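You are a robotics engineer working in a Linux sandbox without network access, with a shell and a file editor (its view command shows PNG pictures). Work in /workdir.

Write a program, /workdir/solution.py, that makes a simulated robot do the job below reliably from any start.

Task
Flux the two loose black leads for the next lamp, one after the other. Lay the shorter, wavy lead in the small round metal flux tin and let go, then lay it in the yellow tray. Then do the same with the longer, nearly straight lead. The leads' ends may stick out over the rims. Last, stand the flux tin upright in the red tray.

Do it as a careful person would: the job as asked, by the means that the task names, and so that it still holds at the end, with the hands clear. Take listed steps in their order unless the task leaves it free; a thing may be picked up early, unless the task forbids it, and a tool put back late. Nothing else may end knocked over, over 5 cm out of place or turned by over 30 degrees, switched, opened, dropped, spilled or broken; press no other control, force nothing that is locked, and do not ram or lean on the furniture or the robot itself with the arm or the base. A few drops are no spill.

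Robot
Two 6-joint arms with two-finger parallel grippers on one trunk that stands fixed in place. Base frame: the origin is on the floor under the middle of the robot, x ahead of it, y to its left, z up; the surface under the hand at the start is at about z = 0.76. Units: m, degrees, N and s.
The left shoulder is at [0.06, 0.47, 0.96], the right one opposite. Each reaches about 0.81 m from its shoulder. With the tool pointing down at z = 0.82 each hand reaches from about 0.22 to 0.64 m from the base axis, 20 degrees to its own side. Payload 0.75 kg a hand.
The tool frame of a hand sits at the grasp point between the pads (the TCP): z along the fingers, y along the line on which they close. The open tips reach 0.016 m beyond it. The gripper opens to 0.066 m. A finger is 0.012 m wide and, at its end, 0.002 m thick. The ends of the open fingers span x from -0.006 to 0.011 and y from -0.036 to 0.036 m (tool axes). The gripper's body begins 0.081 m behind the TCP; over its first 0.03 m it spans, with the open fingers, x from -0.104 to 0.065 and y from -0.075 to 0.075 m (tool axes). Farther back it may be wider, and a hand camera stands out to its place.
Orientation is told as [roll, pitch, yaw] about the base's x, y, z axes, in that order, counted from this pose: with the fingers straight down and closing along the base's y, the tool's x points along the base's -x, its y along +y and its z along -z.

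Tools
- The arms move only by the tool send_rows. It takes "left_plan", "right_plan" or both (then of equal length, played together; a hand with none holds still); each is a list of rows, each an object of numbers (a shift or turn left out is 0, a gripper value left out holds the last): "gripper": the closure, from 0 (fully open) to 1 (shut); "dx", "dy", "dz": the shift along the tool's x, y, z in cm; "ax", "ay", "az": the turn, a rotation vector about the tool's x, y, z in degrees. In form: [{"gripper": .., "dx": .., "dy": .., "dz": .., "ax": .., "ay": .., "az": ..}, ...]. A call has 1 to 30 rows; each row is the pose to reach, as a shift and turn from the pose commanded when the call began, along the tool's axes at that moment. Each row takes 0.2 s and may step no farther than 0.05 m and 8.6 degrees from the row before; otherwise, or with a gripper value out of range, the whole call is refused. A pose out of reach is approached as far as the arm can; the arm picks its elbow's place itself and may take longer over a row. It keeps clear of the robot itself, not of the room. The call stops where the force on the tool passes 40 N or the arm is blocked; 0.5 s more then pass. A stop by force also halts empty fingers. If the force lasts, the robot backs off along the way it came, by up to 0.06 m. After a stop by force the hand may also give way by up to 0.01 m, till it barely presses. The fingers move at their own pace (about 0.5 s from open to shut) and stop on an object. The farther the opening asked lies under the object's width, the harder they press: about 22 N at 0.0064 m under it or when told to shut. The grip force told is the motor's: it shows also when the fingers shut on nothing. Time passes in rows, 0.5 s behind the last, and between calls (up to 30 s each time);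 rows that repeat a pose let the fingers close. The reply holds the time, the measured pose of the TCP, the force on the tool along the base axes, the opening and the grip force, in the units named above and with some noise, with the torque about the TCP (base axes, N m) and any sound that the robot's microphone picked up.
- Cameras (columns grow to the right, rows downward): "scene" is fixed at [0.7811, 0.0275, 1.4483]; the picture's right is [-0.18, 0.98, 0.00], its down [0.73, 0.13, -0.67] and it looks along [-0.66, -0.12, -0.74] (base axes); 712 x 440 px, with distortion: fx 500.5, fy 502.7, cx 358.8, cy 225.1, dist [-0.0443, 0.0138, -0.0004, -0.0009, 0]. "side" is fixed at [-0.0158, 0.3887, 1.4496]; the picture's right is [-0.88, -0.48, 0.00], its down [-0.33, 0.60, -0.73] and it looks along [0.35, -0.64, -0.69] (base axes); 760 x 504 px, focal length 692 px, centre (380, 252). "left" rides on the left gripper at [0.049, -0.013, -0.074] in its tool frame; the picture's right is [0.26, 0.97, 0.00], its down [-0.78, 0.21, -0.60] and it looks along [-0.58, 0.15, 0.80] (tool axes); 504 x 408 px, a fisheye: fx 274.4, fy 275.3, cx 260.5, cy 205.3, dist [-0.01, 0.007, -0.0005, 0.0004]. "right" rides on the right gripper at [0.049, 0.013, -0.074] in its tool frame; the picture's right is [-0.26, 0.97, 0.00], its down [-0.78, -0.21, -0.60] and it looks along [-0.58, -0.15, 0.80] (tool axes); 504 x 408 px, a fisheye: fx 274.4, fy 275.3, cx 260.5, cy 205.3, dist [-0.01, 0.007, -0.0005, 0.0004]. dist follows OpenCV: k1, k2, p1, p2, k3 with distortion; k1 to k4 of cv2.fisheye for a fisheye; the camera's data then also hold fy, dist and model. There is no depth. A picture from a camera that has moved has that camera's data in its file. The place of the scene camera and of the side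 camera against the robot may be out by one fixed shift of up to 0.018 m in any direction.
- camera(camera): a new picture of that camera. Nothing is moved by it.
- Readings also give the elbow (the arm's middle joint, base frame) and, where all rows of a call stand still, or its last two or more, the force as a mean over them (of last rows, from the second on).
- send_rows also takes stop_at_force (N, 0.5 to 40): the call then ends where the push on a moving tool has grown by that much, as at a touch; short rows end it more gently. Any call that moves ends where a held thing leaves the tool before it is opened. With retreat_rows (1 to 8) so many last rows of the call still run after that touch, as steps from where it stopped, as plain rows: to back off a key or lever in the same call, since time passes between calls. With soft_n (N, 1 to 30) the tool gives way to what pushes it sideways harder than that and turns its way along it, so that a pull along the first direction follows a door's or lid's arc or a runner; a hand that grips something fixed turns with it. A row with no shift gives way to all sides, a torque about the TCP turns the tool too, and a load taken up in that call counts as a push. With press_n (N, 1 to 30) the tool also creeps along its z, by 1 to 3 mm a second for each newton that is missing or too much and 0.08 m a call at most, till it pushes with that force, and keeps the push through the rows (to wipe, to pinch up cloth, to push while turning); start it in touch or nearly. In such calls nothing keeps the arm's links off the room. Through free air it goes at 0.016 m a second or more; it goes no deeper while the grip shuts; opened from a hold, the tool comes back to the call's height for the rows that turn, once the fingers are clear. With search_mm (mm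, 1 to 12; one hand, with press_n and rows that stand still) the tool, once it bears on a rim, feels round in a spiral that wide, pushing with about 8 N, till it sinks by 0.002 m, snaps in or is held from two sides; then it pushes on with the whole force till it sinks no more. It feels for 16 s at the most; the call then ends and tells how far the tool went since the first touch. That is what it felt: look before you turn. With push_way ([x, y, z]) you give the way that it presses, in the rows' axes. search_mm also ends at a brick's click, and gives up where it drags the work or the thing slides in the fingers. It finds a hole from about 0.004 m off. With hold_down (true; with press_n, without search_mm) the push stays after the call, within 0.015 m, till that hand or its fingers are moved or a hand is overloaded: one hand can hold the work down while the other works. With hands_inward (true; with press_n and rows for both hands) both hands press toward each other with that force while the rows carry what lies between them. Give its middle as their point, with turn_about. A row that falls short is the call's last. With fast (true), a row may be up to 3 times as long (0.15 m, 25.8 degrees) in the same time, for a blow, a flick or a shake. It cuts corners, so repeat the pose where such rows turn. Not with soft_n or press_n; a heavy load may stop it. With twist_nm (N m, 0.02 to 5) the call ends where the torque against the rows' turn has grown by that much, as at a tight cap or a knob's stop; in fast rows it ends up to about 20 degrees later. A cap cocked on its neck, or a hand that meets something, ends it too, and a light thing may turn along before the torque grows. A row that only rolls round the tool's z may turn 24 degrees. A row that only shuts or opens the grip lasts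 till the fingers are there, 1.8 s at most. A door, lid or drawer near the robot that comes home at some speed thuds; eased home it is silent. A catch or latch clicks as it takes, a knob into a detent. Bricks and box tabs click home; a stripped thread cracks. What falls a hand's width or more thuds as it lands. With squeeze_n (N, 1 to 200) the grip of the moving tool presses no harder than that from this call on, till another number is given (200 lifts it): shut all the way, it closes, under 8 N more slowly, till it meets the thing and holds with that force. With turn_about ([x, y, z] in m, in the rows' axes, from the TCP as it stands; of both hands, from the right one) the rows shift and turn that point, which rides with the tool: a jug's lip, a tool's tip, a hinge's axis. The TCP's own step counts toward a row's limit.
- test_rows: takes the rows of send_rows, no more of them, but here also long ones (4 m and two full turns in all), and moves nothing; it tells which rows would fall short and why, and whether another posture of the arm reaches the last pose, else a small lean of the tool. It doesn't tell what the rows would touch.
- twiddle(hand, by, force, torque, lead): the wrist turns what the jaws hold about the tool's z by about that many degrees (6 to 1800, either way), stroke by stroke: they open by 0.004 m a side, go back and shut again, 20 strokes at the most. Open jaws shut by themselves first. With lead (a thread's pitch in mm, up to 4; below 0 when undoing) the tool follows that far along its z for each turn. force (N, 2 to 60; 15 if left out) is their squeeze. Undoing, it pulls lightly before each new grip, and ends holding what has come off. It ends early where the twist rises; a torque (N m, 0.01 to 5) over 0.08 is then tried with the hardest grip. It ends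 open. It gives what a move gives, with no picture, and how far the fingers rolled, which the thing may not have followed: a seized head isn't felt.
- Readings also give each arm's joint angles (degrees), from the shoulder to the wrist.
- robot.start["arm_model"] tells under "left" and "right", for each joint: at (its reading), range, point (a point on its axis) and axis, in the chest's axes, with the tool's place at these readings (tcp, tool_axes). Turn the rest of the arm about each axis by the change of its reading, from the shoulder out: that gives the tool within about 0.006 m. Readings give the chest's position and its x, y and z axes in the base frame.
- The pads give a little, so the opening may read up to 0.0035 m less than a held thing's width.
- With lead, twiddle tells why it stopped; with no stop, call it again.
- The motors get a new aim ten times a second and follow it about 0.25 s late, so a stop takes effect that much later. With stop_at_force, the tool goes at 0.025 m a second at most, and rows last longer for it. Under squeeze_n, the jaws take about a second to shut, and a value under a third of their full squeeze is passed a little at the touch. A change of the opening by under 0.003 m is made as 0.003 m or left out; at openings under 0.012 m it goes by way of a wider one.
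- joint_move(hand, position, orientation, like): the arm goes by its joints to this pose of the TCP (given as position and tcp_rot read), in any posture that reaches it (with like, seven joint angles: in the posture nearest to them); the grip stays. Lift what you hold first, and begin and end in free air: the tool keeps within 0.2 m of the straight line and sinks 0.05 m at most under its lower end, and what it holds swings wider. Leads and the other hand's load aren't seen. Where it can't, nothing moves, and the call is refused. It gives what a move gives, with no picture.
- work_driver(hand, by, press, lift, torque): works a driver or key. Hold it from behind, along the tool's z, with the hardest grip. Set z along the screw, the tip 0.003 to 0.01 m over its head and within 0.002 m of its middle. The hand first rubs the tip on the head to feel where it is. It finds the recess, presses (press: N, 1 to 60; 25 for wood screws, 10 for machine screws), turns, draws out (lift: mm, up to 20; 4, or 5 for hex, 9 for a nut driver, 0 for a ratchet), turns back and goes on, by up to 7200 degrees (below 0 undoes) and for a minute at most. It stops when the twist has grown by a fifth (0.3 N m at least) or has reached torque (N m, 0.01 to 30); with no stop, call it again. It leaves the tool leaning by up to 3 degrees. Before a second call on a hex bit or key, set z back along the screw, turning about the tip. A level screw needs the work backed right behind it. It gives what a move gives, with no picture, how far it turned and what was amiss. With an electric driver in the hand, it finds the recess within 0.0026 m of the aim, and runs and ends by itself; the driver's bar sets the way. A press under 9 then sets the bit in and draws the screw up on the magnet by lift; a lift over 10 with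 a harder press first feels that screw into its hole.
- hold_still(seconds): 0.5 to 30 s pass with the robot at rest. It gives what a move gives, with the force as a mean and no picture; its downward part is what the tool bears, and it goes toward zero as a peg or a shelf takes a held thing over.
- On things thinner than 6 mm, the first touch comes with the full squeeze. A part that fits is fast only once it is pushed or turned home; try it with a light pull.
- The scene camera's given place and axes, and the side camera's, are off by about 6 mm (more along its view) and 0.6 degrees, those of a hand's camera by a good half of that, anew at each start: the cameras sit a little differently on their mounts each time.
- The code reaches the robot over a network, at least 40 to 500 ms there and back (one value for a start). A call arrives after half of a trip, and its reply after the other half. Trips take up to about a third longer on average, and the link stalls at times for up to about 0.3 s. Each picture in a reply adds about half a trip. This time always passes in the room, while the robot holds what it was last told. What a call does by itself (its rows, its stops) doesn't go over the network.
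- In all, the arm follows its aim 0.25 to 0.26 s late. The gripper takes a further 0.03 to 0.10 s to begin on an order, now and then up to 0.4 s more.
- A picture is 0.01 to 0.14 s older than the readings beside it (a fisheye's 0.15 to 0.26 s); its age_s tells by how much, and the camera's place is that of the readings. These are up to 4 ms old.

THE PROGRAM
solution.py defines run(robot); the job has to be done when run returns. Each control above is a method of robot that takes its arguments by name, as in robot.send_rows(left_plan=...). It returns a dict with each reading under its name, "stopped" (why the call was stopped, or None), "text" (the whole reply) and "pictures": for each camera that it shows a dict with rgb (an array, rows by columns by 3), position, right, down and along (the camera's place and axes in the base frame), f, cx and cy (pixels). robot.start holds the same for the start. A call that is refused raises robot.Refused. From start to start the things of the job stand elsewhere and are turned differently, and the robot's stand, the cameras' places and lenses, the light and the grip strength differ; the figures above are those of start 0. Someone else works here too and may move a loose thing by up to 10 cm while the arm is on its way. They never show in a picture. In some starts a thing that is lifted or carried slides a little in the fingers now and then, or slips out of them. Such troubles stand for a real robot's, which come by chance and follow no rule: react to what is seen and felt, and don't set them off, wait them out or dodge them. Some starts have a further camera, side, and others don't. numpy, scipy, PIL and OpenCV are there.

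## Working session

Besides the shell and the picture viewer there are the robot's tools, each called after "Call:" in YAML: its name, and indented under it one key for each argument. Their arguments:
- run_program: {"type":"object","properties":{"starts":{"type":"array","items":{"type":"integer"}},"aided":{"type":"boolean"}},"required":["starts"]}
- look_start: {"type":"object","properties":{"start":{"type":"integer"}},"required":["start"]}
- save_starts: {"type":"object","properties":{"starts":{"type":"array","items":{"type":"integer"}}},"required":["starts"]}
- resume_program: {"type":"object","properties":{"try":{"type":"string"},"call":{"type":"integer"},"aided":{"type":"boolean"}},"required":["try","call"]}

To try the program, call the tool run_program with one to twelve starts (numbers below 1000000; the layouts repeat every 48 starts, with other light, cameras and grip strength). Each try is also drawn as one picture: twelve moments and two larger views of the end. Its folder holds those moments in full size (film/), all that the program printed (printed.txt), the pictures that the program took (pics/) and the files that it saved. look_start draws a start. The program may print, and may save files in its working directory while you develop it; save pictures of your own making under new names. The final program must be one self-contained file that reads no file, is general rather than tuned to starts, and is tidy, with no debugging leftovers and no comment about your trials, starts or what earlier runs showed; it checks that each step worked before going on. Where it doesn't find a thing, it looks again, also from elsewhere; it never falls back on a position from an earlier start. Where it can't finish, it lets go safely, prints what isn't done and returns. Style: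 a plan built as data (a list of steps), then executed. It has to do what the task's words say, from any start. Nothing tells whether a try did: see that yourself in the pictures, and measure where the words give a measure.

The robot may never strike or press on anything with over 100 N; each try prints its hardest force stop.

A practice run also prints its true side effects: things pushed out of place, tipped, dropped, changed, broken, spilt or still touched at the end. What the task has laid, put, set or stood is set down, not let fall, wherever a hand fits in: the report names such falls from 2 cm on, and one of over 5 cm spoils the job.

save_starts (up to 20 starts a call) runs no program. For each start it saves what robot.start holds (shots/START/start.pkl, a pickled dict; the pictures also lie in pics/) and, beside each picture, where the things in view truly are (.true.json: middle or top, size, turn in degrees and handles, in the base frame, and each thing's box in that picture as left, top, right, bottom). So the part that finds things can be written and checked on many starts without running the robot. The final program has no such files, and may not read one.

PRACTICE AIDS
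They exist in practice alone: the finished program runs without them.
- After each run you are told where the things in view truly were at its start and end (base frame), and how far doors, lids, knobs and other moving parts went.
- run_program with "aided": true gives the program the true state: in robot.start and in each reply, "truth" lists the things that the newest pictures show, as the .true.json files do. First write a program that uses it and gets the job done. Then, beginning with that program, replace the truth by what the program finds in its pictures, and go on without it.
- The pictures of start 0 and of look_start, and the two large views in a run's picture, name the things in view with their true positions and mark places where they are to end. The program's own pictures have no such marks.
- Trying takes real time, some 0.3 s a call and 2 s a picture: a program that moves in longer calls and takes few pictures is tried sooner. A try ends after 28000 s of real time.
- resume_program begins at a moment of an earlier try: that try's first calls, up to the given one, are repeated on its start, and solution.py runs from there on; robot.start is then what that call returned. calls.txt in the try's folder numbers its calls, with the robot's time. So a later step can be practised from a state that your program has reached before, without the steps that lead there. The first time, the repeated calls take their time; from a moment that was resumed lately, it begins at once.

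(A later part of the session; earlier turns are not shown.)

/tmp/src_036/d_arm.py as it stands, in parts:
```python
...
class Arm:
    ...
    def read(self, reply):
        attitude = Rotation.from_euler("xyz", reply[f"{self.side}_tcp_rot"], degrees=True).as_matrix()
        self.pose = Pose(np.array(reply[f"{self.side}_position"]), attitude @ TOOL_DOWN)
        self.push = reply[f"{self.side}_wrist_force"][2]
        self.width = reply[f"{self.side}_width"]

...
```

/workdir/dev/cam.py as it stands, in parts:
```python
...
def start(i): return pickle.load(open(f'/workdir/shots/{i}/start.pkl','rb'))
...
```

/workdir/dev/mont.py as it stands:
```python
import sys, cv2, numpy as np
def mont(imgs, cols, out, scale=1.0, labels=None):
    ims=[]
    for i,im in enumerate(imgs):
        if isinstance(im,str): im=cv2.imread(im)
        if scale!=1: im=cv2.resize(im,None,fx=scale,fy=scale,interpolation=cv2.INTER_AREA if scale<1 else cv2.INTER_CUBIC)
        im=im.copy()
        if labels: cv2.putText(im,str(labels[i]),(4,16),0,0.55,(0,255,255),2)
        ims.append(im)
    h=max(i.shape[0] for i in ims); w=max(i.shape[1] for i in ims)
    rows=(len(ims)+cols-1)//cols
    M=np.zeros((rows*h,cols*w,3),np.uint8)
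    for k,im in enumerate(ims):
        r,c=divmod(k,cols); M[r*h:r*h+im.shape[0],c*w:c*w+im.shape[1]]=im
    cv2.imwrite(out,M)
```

```bash
cd /workdir/runs; for s in 34 36 40; do echo == $s; ls 037_start$s/pics | grep png | tr '\n' ' ' | sed 's/.png//g'; echo; done; awk '$1>=108 && $1<=136' 037_start34/calls.txt | tr '\n' ';'; echo; awk '$1>=100 && $1<=140' 037_start36/calls.txt | tr '\n' ';' | sed 's/ s send_rows//g'; echo; awk '$1>=90 && $1<=135' 037_start40/calls.txt | tr '\n' ';' | sed 's/ s send_rows//g'; for f in 019_start58 023_start15 034_start108 034_start111 019_start57; do echo; echo $f; grep -B12 -m1 "REPLY stopped" $f/log.txt | grep "take\|sink\|grip\|REPLY\|lay" | cut -c1-190; done
```

```text
== 34
000_left 000_right 000_scene 000_side 004_right 007_right 009_right 012_right 014_right 017_right 041_right 055_right 057_right 060_right 062_right 067_left 069_left 072_left 087_left 099_left 101_left 105_right 107_right 110_right 135_right 137_right 139_right 142_right 144_right 146_right 148_right 151_right 174_right 185_right 187_right 189_right 191_right 194_right 207_right 217_right 220_right 222_right 224_right 236_right 248_right 250_right 252_right 254_right 256_right 
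== 36
000_left 000_right 000_scene 000_side 004_right 008_left 011_left 013_left 016_left 019_left 043_left 057_left 060_left 062_left 065_left 068_left 084_left 099_left 101_left 105_right 107_right 110_right 131_right 138_right 142_left 144_left 146_left 149_left 153_right 155_right 158_right 171_right 183_right 185_right 187_right 189_right 193_left 195_left 197_left 210_left 221_left 223_left 226_left 229_right 231_right 244_right 259_right 262_left 264_left 267_left 269_left 
== 40
000_left 000_right 000_scene 000_side 004_right 007_right 009_right 012_right 014_right 017_right 040_right 050_right 052_right 055_right 057_right 060_right 075_right 087_right 089_right 092_right 094_right 097_right 125_right 128_right 130_right 132_right 135_right 137_right 139_right 142_right 166_right 176_right 178_right 180_right 182_right 185_right 198_right 211_right 213_right 216_right 218_right 230_right 243_right 246_right 248_right 250_right 252_right 
108 191.5 s send_rows;109 193.1 s send_rows;110 195.9 s send_rows;111 196.0 s camera;112 199.9 s send_rows;113 200.1 s camera;114 204.0 s send_rows;115 204.2 s camera;116 207.7 s send_rows;117 207.8 s camera;118 209.6 s send_rows;119 209.7 s camera;120 213.0 s send_rows;121 213.1 s camera;122 214.9 s send_rows;123 215.0 s camera;124 223.4 s send_rows;125 223.6 s camera;126 225.4 s send_rows;127 226.6 s send_rows;128 227.8 s send_rows;129 228.9 s send_rows;130 229.9 s send_rows;131 230.9 s send_rows;132 232.0 s send_rows;133 233.0 s send_rows;134 234.0 s send_rows;135 235.1 s send_rows;136 236.1 s send_rows;
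100 180.7;101 181.7;102 182.7;103 183.7;104 185.1;105 186.7;106 191.0;107 191.1 s camera;108 193.8;109 195.6;110 197.2;111 198.9;112 200.9;113 201.0 s camera;114 206.2;115 210.8;116 210.8 s camera;117 214.8;118 214.9 s camera;119 220.1;120 220.2 s camera;121 222.2;122 222.2 s camera;123 238.2;124 244.0;125 244.1 s camera;126 246.1;127 246.2 s camera;128 256.9;129 257.0 s camera;130 258.8;131 260.2;132 261.4;133 262.4;134 263.4;135 264.4;136 265.4;137 266.4;138 268.0;139 270.2;140 273.5;
90 161.8;91 162.8;92 164.4;93 165.5;94 166.5;95 167.6;96 168.6;97 170.3;98 172.3;99 174.6;100 176.3;101 177.5;102 180.0;103 180.1 s camera;104 185.1;105 185.2 s camera;106 189.2;107 189.3 s camera;108 193.1;109 193.2 s camera;110 195.0;111 195.2 s camera;112 198.3;113 198.4 s camera;114 200.2;115 200.4 s camera;116 210.8;117 211.0 s camera;118 213.1;119 214.3;120 215.5;121 216.6;122 217.6;123 218.7;124 219.7;125 220.8;126 221.8;127 222.8;128 223.9;129 224.9;130 226.0;131 227.6;132 228.7;133 229.7;134 230.8;135 231.8;
019_start58
[ 94 191.3]  take right cost 21.8 (413,-153,777.0) rpy[  0.   0. -63.] open 0.022 grounded True anchor [-3.  4. -2.]
[ 97 199.9]    grip 0.022 -> 0.0224 push 3.0 z 814.7
[108 212.2]    sink 23 touch=True tipz=757.8 787.6/5 785.2/5 783.6/4 781.6/6 780.3/5 778.1/6 775.9/5 774.8/9 774.8/11 774.8/9
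[109 213.9]    grip 0.01 -> 0.0099 push 6.5 z 774.9
[112 217.1]    sink 6 touch=True tipz=757.8 774.9/6 774.9/10 774.8/12 774.8/8
[113 218.8]    grip 0.0 -> 0.0026 push 8.4 z 774.8
[114 221.0]    REPLY stopped in row 6 (right hand): the held thing left the tool; the commanded pose is now the measured one {'stopped in row 6 (right hand)': 'the held thing left the tool; 

023_start15
[ 87 203.4]  take right cost 23.5 (409,-252,777.0) rpy[ 0.  0. 87.] open 0.022 grounded True anchor [ 9.  4. -3.]
[ 90 214.7]    grip 0.022 -> 0.022 push 4.5 z 816.9
[101 230.6]    sink 23 touch=True tipz=759.6 788.1/5 786.1/6 783.3/5 780.4/6 778.5/5 777.0/6 776.5/10 776.5/15 776.6/10 776.6/7
[102 232.6]    grip 0.01 -> 0.0098 push 5.3 z 776.6
[105 236.9]    sink 6 touch=True tipz=759.6 776.6/5 776.6/8 776.5/11 776.6/6
[106 239.0]    grip 0.0 -> 0.0029 push 4.1 z 776.4
[107 241.2]    REPLY stopped in row 5 (right hand): the held thing left the tool; the commanded pose is now the measured one {'stopped in row 5 (right hand)': 'the held thing left the tool; 

034_start108
[ 85 176.0]  take right cost 22.9 (309,-207,777.3) rpy[ 0.  0. 89.] open 0.022 grounded True anchor [ 9. -1.  3.]
[ 88 186.2]    grip 0.022 -> 0.0223 push 5.4 z 815.7
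[ 98 197.1]    sink 21 touch=True tipz=760.4 786.5/6 784.9/6 783.0/6 780.6/6 778.1/6 777.5/11 777.4/17 777.4/12 777.4/6
[ 99 198.8]    grip 0.01 -> 0.0105 push 5.6 z 777.2
[102 201.9]    sink 6 touch=True tipz=760.1 777.2/6 777.1/11 777.1/18 777.1/7
[103 203.4]    grip 0.0 -> 0.0028 push 6.5 z 777.2
[106 209.2]  lay cost 22.7 (308,-51,796.4) rpy[ -0.  -0. 101.] open 0.022 thing (309,-46,782.0) rpy[125.  -0. -80.] width 0.0028
[110 216.1]    REPLY stopped in row 2 (right hand): the held thing left the tool; the commanded pose is now the measured one {'stopped in row 2 (right hand)': 'the held thing left the tool; 

034_start111
[ 90 167.1]  take right cost 23.5 (408,-253,777.0) rpy[ 0.  0. 86.] open 0.022 grounded True anchor [ 9.  4. -3.]
[ 93 175.5]    grip 0.022 -> 0.0218 push 5.2 z 815.2
[104 186.7]    sink 22 touch=True tipz=759.7 787.0/6 784.8/5 783.8/4 780.4/4 779.2/5 777.9/6 776.7/8 776.6/12 776.6/9 776.7/6
[105 188.1]    grip 0.01 -> 0.0095 push 3.0 z 776.7
[108 191.1]    sink 6 touch=True tipz=759.7 776.7/3 776.7/5 776.6/9 776.7/5
[109 192.6]    grip 0.0 -> 0.0029 push 5.6 z 776.7
[111 198.7]    REPLY stopped in row 16 (right hand): the held thing left the tool; the commanded pose is now the measured one {'stopped in row 16 (right hand)': 'the held thing left the tool

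019_start57
[ 56 117.6]  take left cost 21.9 (360,-38,801.7) rpy[-16. -12.  -4.] open 0.022 grounded False anchor [-39. -12.  -7.]
[ 59 128.8]    grip 0.022 -> 0.0219 push 3.9 z 839.5
[ 65 136.1]    sink 10 touch=False tipz=785.4 812.1/6 810.0/6 808.1/6 804.1/5 802.2/6
[ 66 137.9]    grip 0.0 -> 0.0028 push 5.5 z 801.9
[ 67 140.2]    REPLY stopped in row 7 (left hand): the held thing left the tool; the commanded pose is now the measured one {'stopped in row 7 (left hand)': 'the held thing left the tool; th
```

```bash
cd /workdir/runs; awk '$1>=84 && $1<=111' 037_start34/calls.txt | tr '\n' ';' | sed 's/ s send_rows//g'; echo; awk '$1>=84 && $1<=116' 037_start36/calls.txt | tr '\n' ';' | sed 's/ s send_rows//g'; echo; awk '$1>=76 && $1<=104' 037_start40/calls.txt | tr '\n' ';' | sed 's/ s send_rows//g'; cd ../dev; python - <<'E'
from mont import mont
R='/workdir/runs/037_start'
mont([R+'34/pics/110_right.png',R+'36/pics/110_right.png',R+'36/pics/131_right.png',R+'36/pics/138_right.png',R+'40/pics/097_right.png',R+'40/pics/125_right.png'],3,'/workdir/dev/m.png',1)
E
```

```text
84 156.8;85 156.9 s camera;86 158.7;87 158.8 s camera;88 166.2;89 166.4 s camera;90 168.2;91 169.6;92 170.8;93 171.9;94 172.9;95 173.9;96 174.9;97 176.0;98 177.0;99 178.0;100 179.6;101 180.7;102 181.7;103 182.7;104 183.7;105 185.4;106 187.2;107 189.8;108 191.5;109 193.1;110 195.9;111 196.0 s camera;
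84 158.1 s camera;85 160.2;86 160.3 s camera;87 166.7;88 166.8 s camera;89 168.8;90 170.0;91 171.1;92 172.1;93 173.1;94 174.1;95 175.1;96 176.1;97 177.1;98 178.1;99 179.1;100 180.7;101 181.7;102 182.7;103 183.7;104 185.1;105 186.7;106 191.0;107 191.1 s camera;108 193.8;109 195.6;110 197.2;111 198.9;112 200.9;113 201.0 s camera;114 206.2;115 210.8;116 210.8 s camera;
76 139.3 s camera;77 147.9;78 148.0 s camera;79 149.9;80 151.1;81 152.4;82 153.4;83 154.4;84 155.5;85 156.5;86 157.6;87 158.6;88 159.7;89 160.7;90 161.8;91 162.8;92 164.4;93 165.5;94 166.5;95 167.6;96 168.6;97 170.3;98 172.3;99 174.6;100 176.3;101 177.5;102 180.0;103 180.1 s camera;104 185.1;
```

View /workdir/dev/m.png

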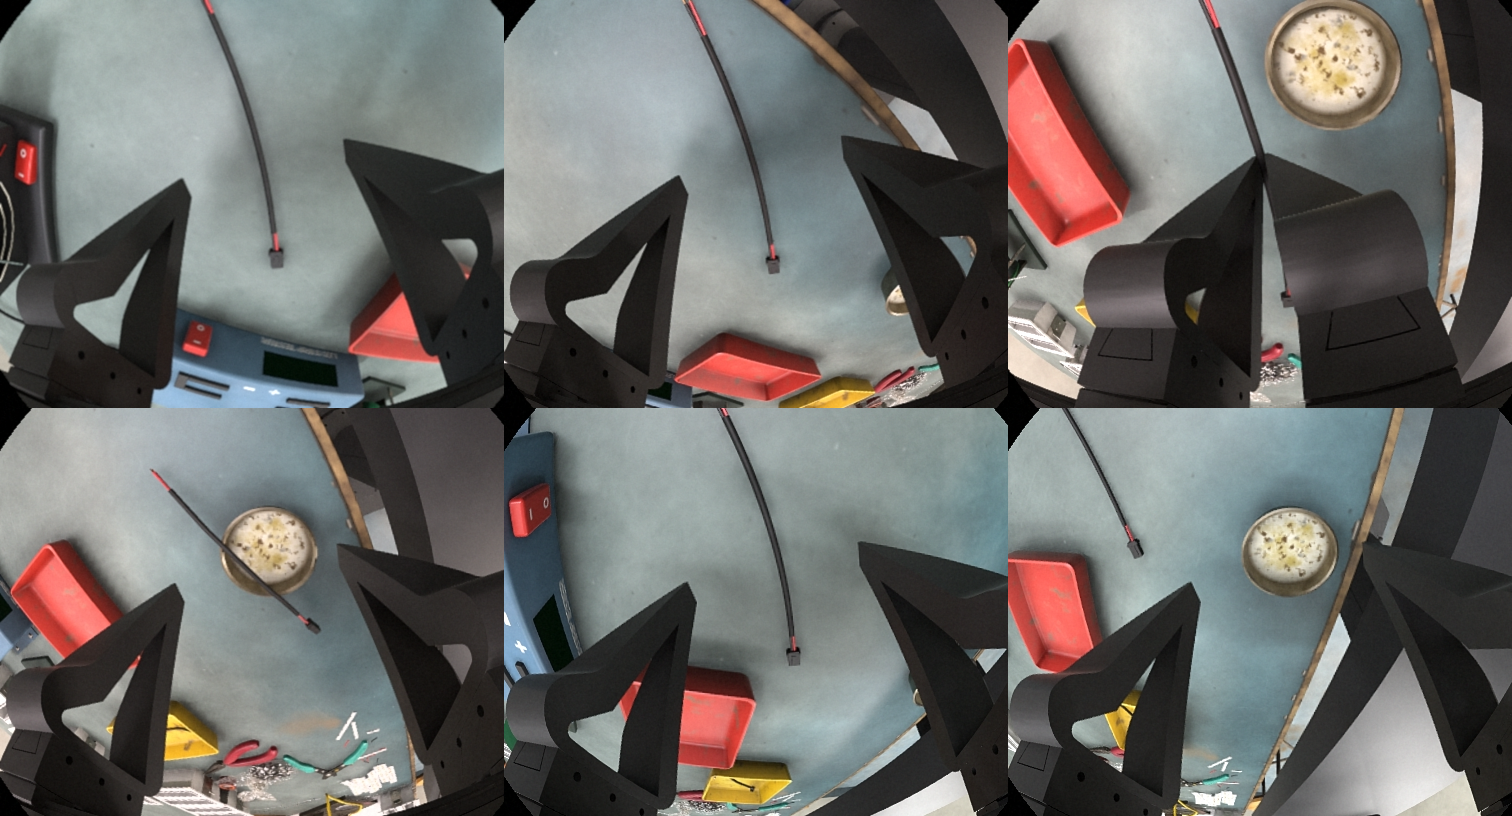

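```bash
cd /workdir; cp solution.py /tmp/final_037.py; cat > solution.py <<'E'
import cv2, numpy as np
def run(robot):
    print('start', robot.start['right_width'], robot.start['right_grip_force'])
    def go(rows, tag):
        r = robot.send_rows(right_plan=rows)
        print(tag, r['t'], r['right_width'], r['right_grip_force'], r['stopped'] and r['stopped'][:60])
        return r['stopped']
    if go([{'dz': -1}, {'dz': -2}, {'dz': -2.5}], 'lift'): return
    p = robot.camera(camera='right')['pictures']['right']
    cv2.imwrite('held.png', np.asarray(p['rgb'])[:, :, ::-1])
    for i in range(14):
        s = 1 if i % 2 else -1
        if go([{'dy': s * 2 * k, 'az': s * 5 * k} for k in (1, 2, 3, 2, 1, 0, 0)], 'swing'): return
E
```

```text
(no output)
```

Call:
resume_program:
  try: "037_start34"
  call: 105

```text
start 34: the program ran to its end; ended at 189 s after 3 calls; force stops 0; side effects: none; picture: runs/038_start34/film.png
truly, at the start (base frame, m): threaded housing wire middle [0.286, 0.009, 0.765], turned 39.0 degrees; flux tin middle [0.303, -0.113, 0.771], turned -110.0 degrees; yellow parts tray middle [0.433, 0.037, 0.774], turned -71.0 degrees; connector lead middle [0.444, -0.329, 0.762], turned -130.0 degrees; red scrap tray middle [0.51, -0.13, 0.774], turned -90.0 degrees; board offcut middle [0.331, 0.163, 0.761], turned -124.0 degrees; board offcut middle [0.322, 0.181, 0.761], turned -96.0 degrees; board offcut middle [0.299, 0.199, 0.761], turned 173.0 degrees; insulation scrap middle [0.342, 0.212, 0.761], turned -122.0 degrees; insulation scrap middle [0.302, 0.227, 0.761], turned -144.0 degrees; wire stripper handle middle [0.347, 0.261, 0.765], turned to -0.0 degrees (shut 38.0, open 0.0); tester switch middle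 [0.592, -0.31, 0.786], turned to -11.0 degrees (shut -11.0, open 11.0); board offcut middle [0.323, 0.277, 0.761], turned -176.0 degrees; wire stripper middle [0.412, 0.262, 0.764], turned -88.0 degrees; fan switch middle [0.504, -0.47, 0.776], turned to -11.0 degrees (shut -11.0, open 11.0); long-nose pliers handle middle [0.49, 0.185, 0.766], turned to 0.0 degrees (shut 14.0, open 0.0)
truly, at the end (base frame, m): threaded housing wire middle [0.426, 0.032, 0.778], turned 126.0 degrees; flux tin middle [0.304, -0.112, 0.771], turned -108.0 degrees; yellow parts tray middle [0.433, 0.037, 0.774], turned -71.0 degrees; connector lead middle [0.449, -0.333, 0.762], turned -132.0 degrees; red scrap tray middle [0.51, -0.13, 0.774], turned -90.0 degrees; tester switch middle [0.592, -0.31, 0.786], turned to -11.0 degrees (shut -11.0, open 11.0); fan switch middle [0.504, -0.47, 0.776], turned to -11.0 degrees (shut -11.0, open 11.0); fan rotor middle [0.55, -0.51, 0.844], turned to 0.1 degrees (shut 0.0, open 360.0); fume extractor fan middle [0.55, -0.51, 0.837], turned -90.0 degrees; led strip middle [0.312, 0.389, 0.764], turned -88.0 degrees; led strip middle [0.302, 0.39, 0.763], turned 94.0 degrees; led strip middle [0.328, 0.402, 0.766], turned -90.0 degrees; soldering iron middle [0.476, 0.5, 0.861], turned 52.0 degrees; led strip middle [0.293, 0.42, 0.761], turned -90.0 degrees; board offcut middle [0.323, 0.277, 0.761], turned -176.0 degrees; led strip middle [0.337, 0.433, 0.766], turned -90.0 degrees
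truly, parts that move: wire stripper handle turns from 38 (shut) to 0 (open) degrees: -0 at the start, -0 to -0 on the way, -0 at the end; tester switch turns from -11 (shut) to 11 (open) degrees: -11 at the start, -11 to -11 on the way, -11 at the end; fan switch turns from -11 (shut) to 11 (open) degrees: -11 at the start, -11 to -11 on the way, -11 at the end; long-nose pliers handle turns from 14 (shut) to 0 (open) degrees: 0 at the start, 0 to 0 on the way, 0 at the end; solder reel turns from 0 (shut) to 360 (open) degrees: -0 at the start, -0 to -0 on the way, -0 at the end; fan rotor turns from 0 (shut) to 360 (open) degrees: 0.1 at the start, 0.1 to 0.1 on the way, 0.1 at the end
start 0.003 20.4
lift 186.6 0.003 20.7 None
swing 189.3 0.0 16.3 stopped in row 7 (right hand): the held thing left the tool;
```

Call:
resume_program:
  try: "037_start40"
  call: 97

```text
start 40: the program ran to its end; ended at 174 s after 3 calls; force stops 0; side effects: none; picture: runs/039_start40/film.png
truly, at the start (base frame, m): threaded housing wire middle [0.225, 0.126, 0.765], turned 68.0 degrees; flux tin middle [0.251, -0.17, 0.771], turned -98.0 degrees; yellow parts tray middle [0.388, 0.097, 0.774], turned 87.0 degrees; connector lead middle [0.428, -0.243, 0.762], turned -48.0 degrees; red scrap tray middle [0.46, -0.08, 0.774], turned -90.0 degrees; board offcut middle [0.281, 0.213, 0.761], turned -124.0 degrees; tester switch middle [0.542, -0.26, 0.786], turned to -11.0 degrees (shut -11.0, open 11.0); board offcut middle [0.272, 0.231, 0.761], turned -96.0 degrees; long-nose pliers middle [0.474, 0.227, 0.766], turned -90.0 degrees; long-nose pliers handle middle [0.44, 0.235, 0.766], turned to 0.0 degrees (shut 14.0, open 0.0); board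 offcut middle [0.249, 0.249, 0.761], turned 173.0 degrees; bag of black screws middle [0.424, 0.285, 0.773]; wire stripper middle [0.362, 0.312, 0.764], turned -88.0 degrees; wire stripper handle middle [0.297, 0.311, 0.765], turned to -0.0 degrees (shut 38.0, open 0.0); tester clamp arm middle [0.674, -0.2, 0.876], turned to 105.0 degrees (shut 0.0, open 105.0); fan rotor middle [0.5, -0.46, 0.844], turned to 0.1 degrees (shut 0.0, open 360.0)
truly, at the end (base frame, m): threaded housing wire middle [0.392, 0.078, 0.779], turned 120.0 degrees; flux tin middle [0.252, -0.171, 0.771], turned -97.0 degrees; yellow parts tray middle [0.384, 0.091, 0.774], turned 87.0 degrees; connector lead middle [0.448, -0.23, 0.762], turned -39.0 degrees; red scrap tray middle [0.46, -0.08, 0.774], turned -90.0 degrees; tester switch middle [0.542, -0.26, 0.786], turned to -11.0 degrees (shut -11.0, open 11.0); fan switch middle [0.454, -0.42, 0.776], turned to -11.0 degrees (shut -11.0, open 11.0); fan rotor middle [0.5, -0.46, 0.844], turned to 0.1 degrees (shut 0.0, open 360.0); fume extractor fan middle [0.5, -0.46, 0.837], turned -90.0 degrees; wire stripper handle middle [0.297, 0.311, 0.765], turned to -0.0 degrees (shut 38.0, open 0.0); board offcut middle [0.273, 0.327, 0.761], turned -176.0 degrees; soldering iron middle [0.426, 0.55, 0.861], turned 52.0 degrees; wire stripper middle [0.362, 0.312, 0.764], turned -88.0 degrees; led strip middle [0.262, 0.439, 0.764], turned -88.0 degrees; led strip middle [0.278, 0.452, 0.766], turned -90.0 degrees; led strip middle [0.252, 0.44, 0.763], turned 94.0 degrees
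truly, parts that move: tester switch turns from -11 (shut) to 11 (open) degrees: -11 at the start, -11 to -11 on the way, -11 at the end; long-nose pliers handle turns from 14 (shut) to 0 (open) degrees: 0 at the start, 0 to 0 on the way, 0 at the end; wire stripper handle turns from 38 (shut) to 0 (open) degrees: -0 at the start, -0 to -0 on the way, -0 at the end; tester clamp arm turns from 0 (shut) to 105 (open) degrees: 105 at the start, 105 to 105 on the way, 105 at the end; fan rotor turns from 0 (shut) to 360 (open) degrees: 0.1 at the start, 0.1 to 0.1 on the way, 0.1 at the end; solder reel turns from 0 (shut) to 360 (open) degrees: -0 at the start, -0 to -0 on the way, -0 at the end; fan switch turns from -11 (shut) to 11 (open) degrees: -11 at the start, -11 to -11 on the way, -11 at the end
start 0.0024 33.1
lift 171.5 0.0024 32.9 None
swing 174.2 0.0 24.3 stopped in row 7 (right hand): the held thing left the tool;
```

Call:
resume_program:
  try: "037_start36"
  call: 104

```text
start 36: the program ran to its end; ended at 193 s after 5 calls; force stops 0; side effects: none; picture: runs/040_start36/film.png
truly, at the start (base frame, m): threaded housing wire middle [0.301, 0.131, 0.765], turned 178.0 degrees; flux tin middle [0.264, -0.048, 0.771], turned -109.0 degrees; yellow parts tray middle [0.512, 0.113, 0.774], turned -179.0 degrees; connector lead middle [0.271, -0.233, 0.762], turned -112.0 degrees; red scrap tray middle [0.46, -0.08, 0.774], turned -90.0 degrees; long-nose pliers middle [0.474, 0.227, 0.766], turned -90.0 degrees; long-nose pliers handle middle [0.44, 0.235, 0.766], turned to 0.0 degrees (shut 14.0, open 0.0); bag of black screws middle [0.424, 0.285, 0.773]; board offcut middle [0.281, 0.213, 0.761], turned -124.0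 degrees; wire stripper middle [0.362, 0.312, 0.764], turned -88.0 degrees; board offcut middle [0.272, 0.231, 0.761], turned -96.0 degrees; insulation scrap middle [0.292, 0.262, 0.761], turned -122.0 degrees; bag of nylon washers middle [0.469, 0.326, 0.777]; board offcut middle [0.249, 0.249, 0.761], turned 173.0 degrees; wire stripper handle middle [0.297, 0.311, 0.765], turned to -0.0 degrees (shut 38.0, open 0.0); insulation scrap middle [0.252, 0.277, 0.761], turned -144.0 degrees
truly, at the end (base frame, m): threaded housing wire middle [0.509, 0.128, 0.77], turned -21.0 degrees; flux tin middle [0.264, -0.048, 0.771], turned -109.0 degrees; yellow parts tray middle [0.51, 0.114, 0.774], turned -179.0 degrees; connector lead middle [0.235, -0.227, 0.763], turned -71.0 degrees; red scrap tray middle [0.46, -0.08, 0.774], turned -90.0 degrees; wire stripper handle middle [0.297, 0.311, 0.765], turned to -0.0 degrees (shut 38.0, open 0.0); board offcut middle [0.273, 0.327, 0.761], turned -176.0 degrees; insulation scrap middle [0.266, 0.333, 0.761], turned -170.0 degrees; insulation scrap middle [0.259, 0.362, 0.761], turned -107.0 degrees; insulation scrap middle [0.245, 0.32, 0.761], turned -178.0 degrees; soldering iron middle [0.426, 0.55, 0.861], turned 52.0 degrees; wire stripper middle [0.362, 0.312, 0.764], turned -88.0 degrees; led strip middle [0.262, 0.439, 0.764], turned -88.0 degrees; insulation scrap middle [0.252, 0.277, 0.761], turned -144.0 degrees; led strip middle [0.278, 0.452, 0.766], turned -90.0 degrees; insulation scrap middle [0.292, 0.262, 0.761], turned -122.0 degrees
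truly, parts that move: long-nose pliers handle turns from 14 (shut) to 0 (open) degrees: 0 at the start, 0 to 0 on the way, 0 at the end; wire stripper handle turns from 38 (shut) to 0 (open) degrees: -0 at the start, -0 to -0 on the way, -0 at the end; solder reel turns from 0 (shut) to 360 (open) degrees: -0 at the start, -0 to -0 on the way, -0 at the end; tester switch turns from -11 (shut) to 11 (open) degrees: -11 at the start, -11 to -11 on the way, -11 at the end; fan rotor turns from 0 (shut) to 360 (open) degrees: 0.1 at the start, 0.1 to 0.1 on the way, 0.1 at the end; fan switch turns from -11 (shut) to 11 (open) degrees: -11 at the start, -11 to -11 on the way, -11 at the end; tester clamp arm turns from 0 (shut) to 105 (open) degrees: 105 at the start, 105 to 105 on the way, 105 at the end
start 0.0032 20.8
lift 186.3 0.0032 21.4 None
swing 188.4 0.0032 20.9 None
swing 190.4 0.0032 20.6 None
swing 193.0 0.0 16.4 stopped in row 7 (right hand): the held thing left the tool;
```

```bash
cd /workdir/runs; for s in 35 38 39; do awk '$1>=82 && $1<=116' 037_start$s/calls.txt | tr '\n' ';' | sed 's/ s send_rows//g'; echo; done; sed -i 's/range(14)/range(30)/; s/^        print(tag/        if r["stopped"] or tag == "lift" or int(r["t"]) % 10 < 2: print(tag/' ../solution.py
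```

```text
82 166.8 s camera;83 175.5;84 176.9;85 180.7;86 181.0 s camera;87 183.0;88 183.3 s camera;89 190.8;90 191.1 s camera;91 193.2;92 194.6;93 196.0;94 197.2;95 198.4;96 199.6;97 200.8;98 202.0;99 203.2;100 204.3;101 205.5;102 207.4;103 208.5;104 209.7;105 210.9;106 212.8;107 214.6;108 218.5;109 218.8 s camera;110 221.8;111 222.1 s camera;112 225.1;113 226.7;114 227.9;115 229.1;116 230.3;
82 171.0;83 174.6;84 174.9 s camera;85 177.0;86 177.3 s camera;87 185.5;88 185.9 s camera;89 188.0;90 189.5;91 190.9;92 192.1;93 193.4;94 194.6;95 195.8;96 197.1;97 198.3;98 199.6;99 200.8;100 202.7;101 203.9;102 205.2;103 206.4;104 208.3;105 210.4;106 214.3;107 214.7 s camera;108 217.7;109 218.0 s camera;110 221.0;111 222.7;112 223.9;113 225.1;114 226.4;115 227.7;116 229.5;
82 152.4;83 152.5 s camera;84 154.2;85 154.3 s camera;86 160.0;87 163.1;88 163.1 s camera;89 164.9;90 165.0 s camera;91 171.1;92 171.2 s camera;93 172.9;94 174.2;95 175.4;96 176.4;97 177.4;98 178.4;99 179.4;100 180.4;101 181.4;102 182.4;103 184.0;104 185.0;105 186.0;106 187.0;107 188.1;108 189.7;109 191.3;110 195.6;111 195.7 s camera;112 198.2;113 199.6;114 200.6;115 201.6;116 202.6;
```

```bash
cd /workdir; python - <<'E'
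s=open('solution.py').read()
s=s.replace("        print(tag, r['t']","        if r['stopped'] or tag == 'lift' or int(r['t']) % 10 < 2: print(tag, r['t']")
open('solution.py','w').write(s)
E
cat solution.py
```

```text
import cv2, numpy as np
def run(robot):
    print('start', robot.start['right_width'], robot.start['right_grip_force'])
    def go(rows, tag):
        r = robot.send_rows(right_plan=rows)
        if r["stopped"] or tag == "lift" or int(r["t"]) % 10 < 2: print(tag, r['t'], r['right_width'], r['right_grip_force'], r['stopped'] and r['stopped'][:60])
        return r['stopped']
    if go([{'dz': -1}, {'dz': -2}, {'dz': -2.5}], 'lift'): return
    p = robot.camera(camera='right')['pictures']['right']
    cv2.imwrite('held.png', np.asarray(p['rgb'])[:, :, ::-1])
    for i in range(30):
        s = 1 if i % 2 else -1
        if go([{'dy': s * 2 * k, 'az': s * 5 * k} for k in (1, 2, 3, 2, 1, 0, 0)], 'swing'): return
```

Call:
resume_program:
  try: "037_start35"
  call: 106

```text
start 35: the program ran to its end; ended at 281 s after 32 calls; force stops 0; side effects: pigtail is still touched; picture: runs/041_start35/film.png
truly, at the start (base frame, m): threaded housing wire middle [0.273, 0.098, 0.765], turned 66.0 degrees; flux tin middle [0.28, -0.048, 0.771], turned 163.0 degrees; yellow parts tray middle [0.442, 0.057, 0.774], turned 3.0 degrees; connector lead middle [0.29, -0.215, 0.762], turned -30.0 degrees; red scrap tray middle [0.46, -0.08, 0.774], turned -90.0 degrees; board offcut middle [0.281, 0.213, 0.761], turned -124.0 degrees; board offcut middle [0.272, 0.231, 0.761], turned -96.0 degrees; insulation scrap middle [0.292, 0.262, 0.761], turned -122.0 degrees; board offcut middle [0.249, 0.249, 0.761], turned 173.0 degrees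; long-nose pliers handle middle [0.44, 0.235, 0.766], turned to 0.0 degrees (shut 14.0, open 0.0); long-nose pliers middle [0.474, 0.227, 0.766], turned -90.0 degrees; insulation scrap middle [0.252, 0.277, 0.761], turned -144.0 degrees; bag of black screws middle [0.424, 0.285, 0.773]; wire stripper middle [0.362, 0.312, 0.764], turned -88.0 degrees; wire stripper handle middle [0.297, 0.311, 0.765], turned to -0.0 degrees (shut 38.0, open 0.0); board offcut middle [0.273, 0.327, 0.761], turned -176.0 degrees
truly, at the end (base frame, m): threaded housing wire middle [0.438, 0.059, 0.769], turned 38.0 degrees; flux tin middle [0.28, -0.047, 0.771], turned 164.0 degrees; yellow parts tray middle [0.44, 0.06, 0.774], turned 3.0 degrees; connector lead middle [0.287, -0.219, 0.774], turned -30.0 degrees; red scrap tray middle [0.46, -0.08, 0.774], turned -90.0 degrees; wire stripper handle middle [0.297, 0.311, 0.765], turned to -0.0 degrees (shut 38.0, open 0.0); board offcut middle [0.273, 0.327, 0.761], turned -176.0 degrees; soldering iron middle [0.426, 0.55, 0.861], turned 52.0 degrees; wire stripper middle [0.362, 0.312, 0.764], turned -88.0 degrees; led strip middle [0.261, 0.439, 0.764], turned -88.0 degrees; led strip middle [0.278, 0.452, 0.766], turned -90.0 degrees; led strip middle [0.252, 0.44, 0.763], turned 94.0 degrees; fan switch middle [0.454, -0.42, 0.776], turned to -11.0 degrees (shut -11.0, open 11.0); tester switch middle [0.542, -0.26, 0.786], turned to -11.0 degrees (shut -11.0, open 11.0); led strip middle [0.318, 0.469, 0.765], turned 106.0 degrees; board offcut middle [0.249, 0.249, 0.761], turned 173.0 degrees
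truly, parts that move: long-nose pliers handle turns from 14 (shut) to 0 (open) degrees: 0 at the start, 0 to 0 on the way, 0 at the end; wire stripper handle turns from 38 (shut) to 0 (open) degrees: -0 at the start, -0 to -0 on the way, -0 at the end; solder reel turns from 0 (shut) to 360 (open) degrees: -0 at the start, -0 to -0 on the way, -0 at the end; tester switch turns from -11 (shut) to 11 (open) degrees: -11 at the start, -11 to -11 on the way, -11 at the end; fan rotor turns from 0 (shut) to 360 (open) degrees: 0.1 at the start, 0.1 to 0.1 on the way, 0.1 at the end; fan switch turns from -11 (shut) to 11 (open) degrees: -11 at the start, -11 to -11 on the way, -11 at the end
start 0.003 32.6
lift 214.2 0.003 32.7 None
swing 221.3 0.003 33.1 None
swing 230.1 0.003 33.2 None
swing 241.1 0.003 32.5 None
swing 250.1 0.003 32.9 None
swing 261.1 0.003 32.7 None
swing 280.8 0.003 32.8 None
```

Call:
resume_program:
  try: "037_start38"
  call: 104

```text
start 38: the program ran to its end; ended at 235 s after 13 calls; force stops 0; side effects: none; picture: runs/042_start38/film.png
truly, at the start (base frame, m): threaded housing wire middle [0.329, 0.081, 0.765], turned 153.0 degrees; flux tin middle [0.354, -0.069, 0.771], turned -13.0 degrees; yellow parts tray middle [0.464, 0.099, 0.774], turned 89.0 degrees; connector lead middle [0.372, -0.223, 0.762], turned 67.0 degrees; red scrap tray middle [0.51, -0.08, 0.774], turned -90.0 degrees; board offcut middle [0.331, 0.213, 0.761], turned -124.0 degrees; board offcut middle [0.322, 0.231, 0.761], turned -96.0 degrees; long-nose pliers handle middle [0.49, 0.235, 0.766], turned to 0.0 degrees (shut 14.0, open 0.0); long-nose pliers middle [0.524, 0.227, 0.766], turned -90.0 degrees; board offcut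 middle [0.299, 0.249, 0.761], turned 173.0 degrees; bag of black screws middle [0.474, 0.285, 0.773]; wire stripper middle [0.412, 0.312, 0.764], turned -88.0 degrees; wire stripper handle middle [0.347, 0.311, 0.765], turned to -0.0 degrees (shut 38.0, open 0.0); board offcut middle [0.323, 0.327, 0.761], turned -176.0 degrees; tester switch middle [0.592, -0.26, 0.786], turned to -11.0 degrees (shut -11.0, open 11.0); bag of nylon washers middle [0.519, 0.326, 0.777]
truly, at the end (base frame, m): threaded housing wire middle [0.476, 0.088, 0.781], turned -115.0 degrees; flux tin middle [0.354, -0.069, 0.771], turned -13.0 degrees; yellow parts tray middle [0.464, 0.099, 0.774], turned 89.0 degrees; connector lead middle [0.401, -0.249, 0.762], turned 78.0 degrees; red scrap tray middle [0.51, -0.08, 0.774], turned -90.0 degrees; tester switch middle [0.592, -0.26, 0.786], turned to -11.0 degrees (shut -11.0, open 11.0); fan switch middle [0.504, -0.42, 0.776], turned to -11.0 degrees (shut -11.0, open 11.0); board offcut middle [0.323, 0.327, 0.761], turned -176.0 degrees; wire stripper handle middle [0.347, 0.311, 0.765], turned to -0.0 degrees (shut 38.0, open 0.0); led strip middle [0.312, 0.439, 0.764], turned -88.0 degrees; led strip middle [0.302, 0.44, 0.763], turned 94.0 degrees; led strip middle [0.328, 0.452, 0.766], turned -90.0 degrees; board offcut middle [0.299, 0.249, 0.761], turned 173.0 degrees; led strip middle [0.293, 0.47, 0.761], turned -90.0 degrees; fume extractor fan middle [0.55, -0.46, 0.837], turned -90.0 degrees; board offcut middle [0.322, 0.231, 0.761], turned -96.0 degrees
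truly, parts that move: long-nose pliers handle turns from 14 (shut) to 0 (open) degrees: 0 at the start, 0 to 0 on the way, 0 at the end; wire stripper handle turns from 38 (shut) to 0 (open) degrees: -0 at the start, -0 to -0 on the way, -0 at the end; tester switch turns from -11 (shut) to 11 (open) degrees: -11 at the start, -11 to -11 on the way, -11 at the end; solder reel turns from 0 (shut) to 360 (open) degrees: -0 at the start, -0 to -0 on the way, -0 at the end; fan switch turns from -11 (shut) to 11 (open) degrees: -11 at the start, -11 to -11 on the way, -11 at the end; fan rotor turns from 0 (shut) to 360 (open) degrees: 0.1 at the start, 0.1 to 0.1 on the way, 0.1 at the end
start 0.0028 32.5
lift 209.8 0.0028 33.3 None
swing 221.4 0.0028 32.8 None
swing 230.4 0.0028 32.7 None
swing 235.0 0.0 26.2 stopped in row 5 (right hand): the held thing left the tool;
```

Call:
resume_program:
  try: "037_start39"
  call: 108

```text
start 39: the program ran to its end; ended at 201 s after 7 calls; force stops 0; side effects: none; picture: runs/043_start39/film.png
truly, at the start (base frame, m): threaded housing wire middle [0.296, 0.078, 0.765], turned -20.0 degrees; flux tin middle [0.349, -0.041, 0.771], turned -97.0 degrees; yellow parts tray middle [0.492, 0.104, 0.774], turned 168.0 degrees; connector lead middle [0.353, -0.269, 0.762], turned -139.0 degrees; red scrap tray middle [0.517, -0.115, 0.774], turned 88.0 degrees; board offcut middle [0.331, 0.213, 0.761], turned -124.0 degrees; board offcut middle [0.322, 0.231, 0.761], turned -96.0 degrees; board offcut middle [0.299, 0.249, 0.761], turned 173.0 degrees; insulation scrap middle [0.342, 0.262, 0.761], turned -122.0 degrees; insulation scrap middle [0.302, 0.277, 0.761], turned -144.0 degrees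; long-nose pliers middle [0.524, 0.227, 0.766], turned -90.0 degrees; long-nose pliers handle middle [0.49, 0.235, 0.766], turned to 0.0 degrees (shut 14.0, open 0.0); wire stripper handle middle [0.347, 0.311, 0.765], turned to -0.0 degrees (shut 38.0, open 0.0); wire stripper middle [0.412, 0.312, 0.764], turned -88.0 degrees; bag of black screws middle [0.474, 0.285, 0.773]; board offcut middle [0.323, 0.327, 0.761], turned -176.0 degrees
truly, at the end (base frame, m): threaded housing wire middle [0.493, 0.114, 0.769], turned -37.0 degrees; flux tin middle [0.349, -0.041, 0.771], turned -98.0 degrees; yellow parts tray middle [0.491, 0.106, 0.774], turned 169.0 degrees; connector lead middle [0.368, -0.308, 0.762], turned -125.0 degrees; red scrap tray middle [0.517, -0.115, 0.774], turned 88.0 degrees; fan switch middle [0.504, -0.42, 0.776], turned to -11.0 degrees (shut -11.0, open 11.0); tester switch middle [0.592, -0.26, 0.786], turned to -11.0 degrees (shut -11.0, open 11.0); board offcut middle [0.323, 0.327, 0.761], turned -176.0 degrees; wire stripper handle middle [0.347, 0.311, 0.765], turned to -0.0 degrees (shut 38.0, open 0.0); led strip middle [0.311, 0.439, 0.764], turned -88.0 degrees; led strip middle [0.302, 0.44, 0.763], turned 94.0 degrees; led strip middle [0.328, 0.452, 0.766], turned -90.0 degrees; board offcut middle [0.299, 0.249, 0.761], turned 173.0 degrees; fume extractor fan middle [0.55, -0.46, 0.837], turned -90.0 degrees; fan rotor middle [0.55, -0.46, 0.844], turned to 0.1 degrees (shut 0.0, open 360.0); marker pen middle [0.34, -0.55, 0.769], turned -10.0 degrees
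truly, parts that move: long-nose pliers handle turns from 14 (shut) to 0 (open) degrees: 0 at the start, 0 to 0 on the way, 0 at the end; wire stripper handle turns from 38 (shut) to 0 (open) degrees: -0 at the start, -0 to -0 on the way, -0 at the end; tester switch turns from -11 (shut) to 11 (open) degrees: -11 at the start, -11 to -11 on the way, -11 at the end; solder reel turns from 0 (shut) to 360 (open) degrees: -0 at the start, -0 to -0 on the way, -0 at the end; tester clamp arm turns from 0 (shut) to 105 (open) degrees: 105 at the start, 105 to 105 on the way, 105 at the end; fan switch turns from -11 (shut) to 11 (open) degrees: -11 at the start, -11 to -11 on the way, -11 at the end; fan rotor turns from 0 (shut) to 360 (open) degrees: 0.1 at the start, 0.1 to 0.1 on the way, 0.1 at the end
start 0.0029 31.9
lift 190.9 0.0029 31.6 None
swing 201.2 0.0 22.5 stopped in row 5 (right hand): the held thing left the tool;
```

```bash
cd /workdir; cat > dev/shake.py <<'E'
import cv2, numpy as np
MODE = 'soft'
def run(robot):
    def go(rows, tag, **k):
        r = robot.send_rows(right_plan=rows, **k)
        if r["stopped"] or tag != "swing" or int(r["t"]) % 20 < 2: print(tag, r['t'], r['right_width'], r['right_grip_force'], r['right_position'][2], r['right_wrist_force'][2], r['stopped'] and r['stopped'][:60])
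        return r['stopped']
    if MODE == 'soft': go([{'gripper': 1}] * 6, 'grip', squeeze_n=10)
    if MODE == 'deep':
        go([{'dz': 0.4}] * 3, 'press'); go([{'gripper': 1}] * 4, 'grip')
    if MODE in ('plain', 'still'): go([{'gripper': 1}] * 4, 'grip')
    if go([{'dz': -1}, {'dz': -2}, {'dz': -3}], 'lift'): return
    for i in range(25):
        s = (1 if i % 2 else -1) * (MODE != 'still')
        if go([{'dy': s * 2 * k, 'az': s * 5 * k} for k in (1, 2, 3, 2, 1, 0, 0)], 'swing'): return
E
cp dev/shake.py solution.py
```

```text
(no output)
```

Call:
resume_program:
  try: "037_start34"
  call: 104

```text
start 34: the program ran to its end; ended at 190 s after 3 calls; force stops 0; side effects: none; picture: runs/044_start34/film.png
truly, at the start (base frame, m): threaded housing wire middle [0.286, 0.009, 0.765], turned 39.0 degrees; flux tin middle [0.303, -0.113, 0.771], turned -110.0 degrees; yellow parts tray middle [0.433, 0.037, 0.774], turned -71.0 degrees; connector lead middle [0.444, -0.329, 0.762], turned -130.0 degrees; red scrap tray middle [0.51, -0.13, 0.774], turned -90.0 degrees; board offcut middle [0.331, 0.163, 0.761], turned -124.0 degrees; board offcut middle [0.322, 0.181, 0.761], turned -96.0 degrees; board offcut middle [0.299, 0.199, 0.761], turned 173.0 degrees; insulation scrap middle [0.342, 0.212, 0.761], turned -122.0 degrees; insulation scrap middle [0.302, 0.227, 0.761], turned -144.0 degrees; wire stripper handle middle [0.347, 0.261, 0.765], turned to -0.0 degrees (shut 38.0, open 0.0); tester switch middle [0.592, -0.31, 0.786], turned to -11.0 degrees (shut -11.0, open 11.0); board offcut middle [0.323, 0.277, 0.761], turned -176.0 degrees; wire stripper middle [0.412, 0.262, 0.764], turned -88.0 degrees;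 fan switch middle [0.504, -0.47, 0.776], turned to -11.0 degrees (shut -11.0, open 11.0); long-nose pliers handle middle [0.49, 0.185, 0.766], turned to 0.0 degrees (shut 14.0, open 0.0)
truly, at the end (base frame, m): threaded housing wire middle [0.426, 0.032, 0.778], turned 126.0 degrees; flux tin middle [0.304, -0.112, 0.771], turned -108.0 degrees; yellow parts tray middle [0.433, 0.037, 0.774], turned -71.0 degrees; connector lead middle [0.45, -0.332, 0.762], turned -130.0 degrees; red scrap tray middle [0.51, -0.13, 0.774], turned -90.0 degrees; tester switch middle [0.592, -0.31, 0.786], turned to -11.0 degrees (shut -11.0, open 11.0); fan switch middle [0.504, -0.47, 0.776], turned to -11.0 degrees (shut -11.0, open 11.0); fan rotor middle [0.55, -0.51, 0.844], turned to 0.1 degrees (shut 0.0, open 360.0); fume extractor fan middle [0.55, -0.51, 0.837], turned -90.0 degrees; led strip middle [0.312, 0.389, 0.764], turned -88.0 degrees; led strip middle [0.302, 0.39, 0.763], turned 94.0 degrees; led strip middle [0.328, 0.402, 0.766], turned -90.0 degrees; soldering iron middle [0.476, 0.5, 0.861], turned 52.0 degrees; led strip middle [0.293, 0.42, 0.761], turned -90.0 degrees; board offcut middle [0.323, 0.277, 0.761], turned -176.0 degrees; led strip middle [0.337, 0.433, 0.766], turned -90.0 degrees
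truly, parts that move: wire stripper handle turns from 38 (shut) to 0 (open) degrees: -0 at the start, -0 to -0 on the way, -0 at the end; tester switch turns from -11 (shut) to 11 (open) degrees: -11 at the start, -11 to -11 on the way, -11 at the end; fan switch turns from -11 (shut) to 11 (open) degrees: -11 at the start, -11 to -11 on the way, -11 at the end; long-nose pliers handle turns from 14 (shut) to 0 (open) degrees: 0 at the start, 0 to 0 on the way, 0 at the end; solder reel turns from 0 (shut) to 360 (open) degrees: -0 at the start, -0 to -0 on the way, -0 at the end; fan rotor turns from 0 (shut) to 360 (open) degrees: 0.1 at the start, 0.1 to 0.1 on the way, 0.1 at the end
grip 186.0 0.0033 10.9 0.7767 5.7 None
lift 187.2 0.0033 11.2 0.7895 -9.0 None
swing 189.8 0.0 16.2 0.7948 -0.5 stopped in row 7 (right hand): the held thing left the tool;
```

```bash
cd /workdir; sed "s/^MODE = .*/MODE = 'deep'/" dev/shake.py > solution.py
```

```text
(no output)
```

Call:
resume_program:
  try: "037_start34"
  call: 104

```text
start 34: the program ran to its end; ended at 198 s after 8 calls; force stops 0; side effects: none; picture: runs/045_start34/film.png
truly, at the start (base frame, m): threaded housing wire middle [0.286, 0.009, 0.765], turned 39.0 degrees; flux tin middle [0.303, -0.113, 0.771], turned -110.0 degrees; yellow parts tray middle [0.433, 0.037, 0.774], turned -71.0 degrees; connector lead middle [0.444, -0.329, 0.762], turned -130.0 degrees; red scrap tray middle [0.51, -0.13, 0.774], turned -90.0 degrees; board offcut middle [0.331, 0.163, 0.761], turned -124.0 degrees; board offcut middle [0.322, 0.181, 0.761], turned -96.0 degrees; board offcut middle [0.299, 0.199, 0.761], turned 173.0 degrees; insulation scrap middle [0.342, 0.212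, 0.761], turned -122.0 degrees; insulation scrap middle [0.302, 0.227, 0.761], turned -144.0 degrees; wire stripper handle middle [0.347, 0.261, 0.765], turned to -0.0 degrees (shut 38.0, open 0.0); tester switch middle [0.592, -0.31, 0.786], turned to -11.0 degrees (shut -11.0, open 11.0); board offcut middle [0.323, 0.277, 0.761], turned -176.0 degrees; wire stripper middle [0.412, 0.262, 0.764], turned -88.0 degrees; fan switch middle [0.504, -0.47, 0.776], turned to -11.0 degrees (shut -11.0, open 11.0); long-nose pliers handle middle [0.49, 0.185, 0.766], turned to 0.0 degrees (shut 14.0, open 0.0)
truly, at the end (base frame, m): threaded housing wire middle [0.426, 0.032, 0.778], turned 126.0 degrees; flux tin middle [0.304, -0.112, 0.771], turned -108.0 degrees; yellow parts tray middle [0.433, 0.037, 0.774], turned -71.0 degrees; connector lead middle [0.472, -0.363, 0.762], turned -122.0 degrees; red scrap tray middle [0.51, -0.13, 0.774], turned -90.0 degrees; tester switch middle [0.592, -0.31, 0.786], turned to -11.0 degrees (shut -11.0, open 11.0); fan switch middle [0.504, -0.47, 0.776], turned to -11.0 degrees (shut -11.0, open 11.0); fan rotor middle [0.55, -0.51, 0.844], turned to 0.1 degrees (shut 0.0, open 360.0); fume extractor fan middle [0.55, -0.51, 0.837], turned -90.0 degrees; led strip middle [0.312, 0.389, 0.764], turned -88.0 degrees; led strip middle [0.302, 0.39, 0.763], turned 94.0 degrees; led strip middle [0.328, 0.402, 0.766], turned -90.0 degrees; soldering iron middle [0.476, 0.5, 0.861], turned 52.0 degrees; led strip middle [0.293, 0.42, 0.761], turned -90.0 degrees; board offcut middle [0.323, 0.277, 0.761], turned -176.0 degrees; led strip middle [0.337, 0.433, 0.766], turned -90.0 degrees
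truly, parts that move: wire stripper handle turns from 38 (shut) to 0 (open) degrees: -0 at the start, -0 to -0 on the way, -0 at the end; tester switch turns from -11 (shut) to 11 (open) degrees: -11 at the start, -11 to -11 on the way, -11 at the end; fan switch turns from -11 (shut) to 11 (open) degrees: -11 at the start, -11 to -11 on the way, -11 at the end; long-nose pliers handle turns from 14 (shut) to 0 (open) degrees: 0 at the start, 0 to 0 on the way, 0 at the end; fan rotor turns from 0 (shut) to 360 (open) degrees: 0.1 at the start, 0.1 to 0.1 on the way, 0.1 at the end
press 185.0 0.01 1.2 0.7768 13.1 None
grip 186.6 0.003 21.3 0.7767 13.4 None
lift 187.8 0.003 20.8 0.7844 -8.5 None
swing 198.2 0.0 17.1 0.7905 1.4 stopped in row 7 (right hand): the held thing left the tool;
```

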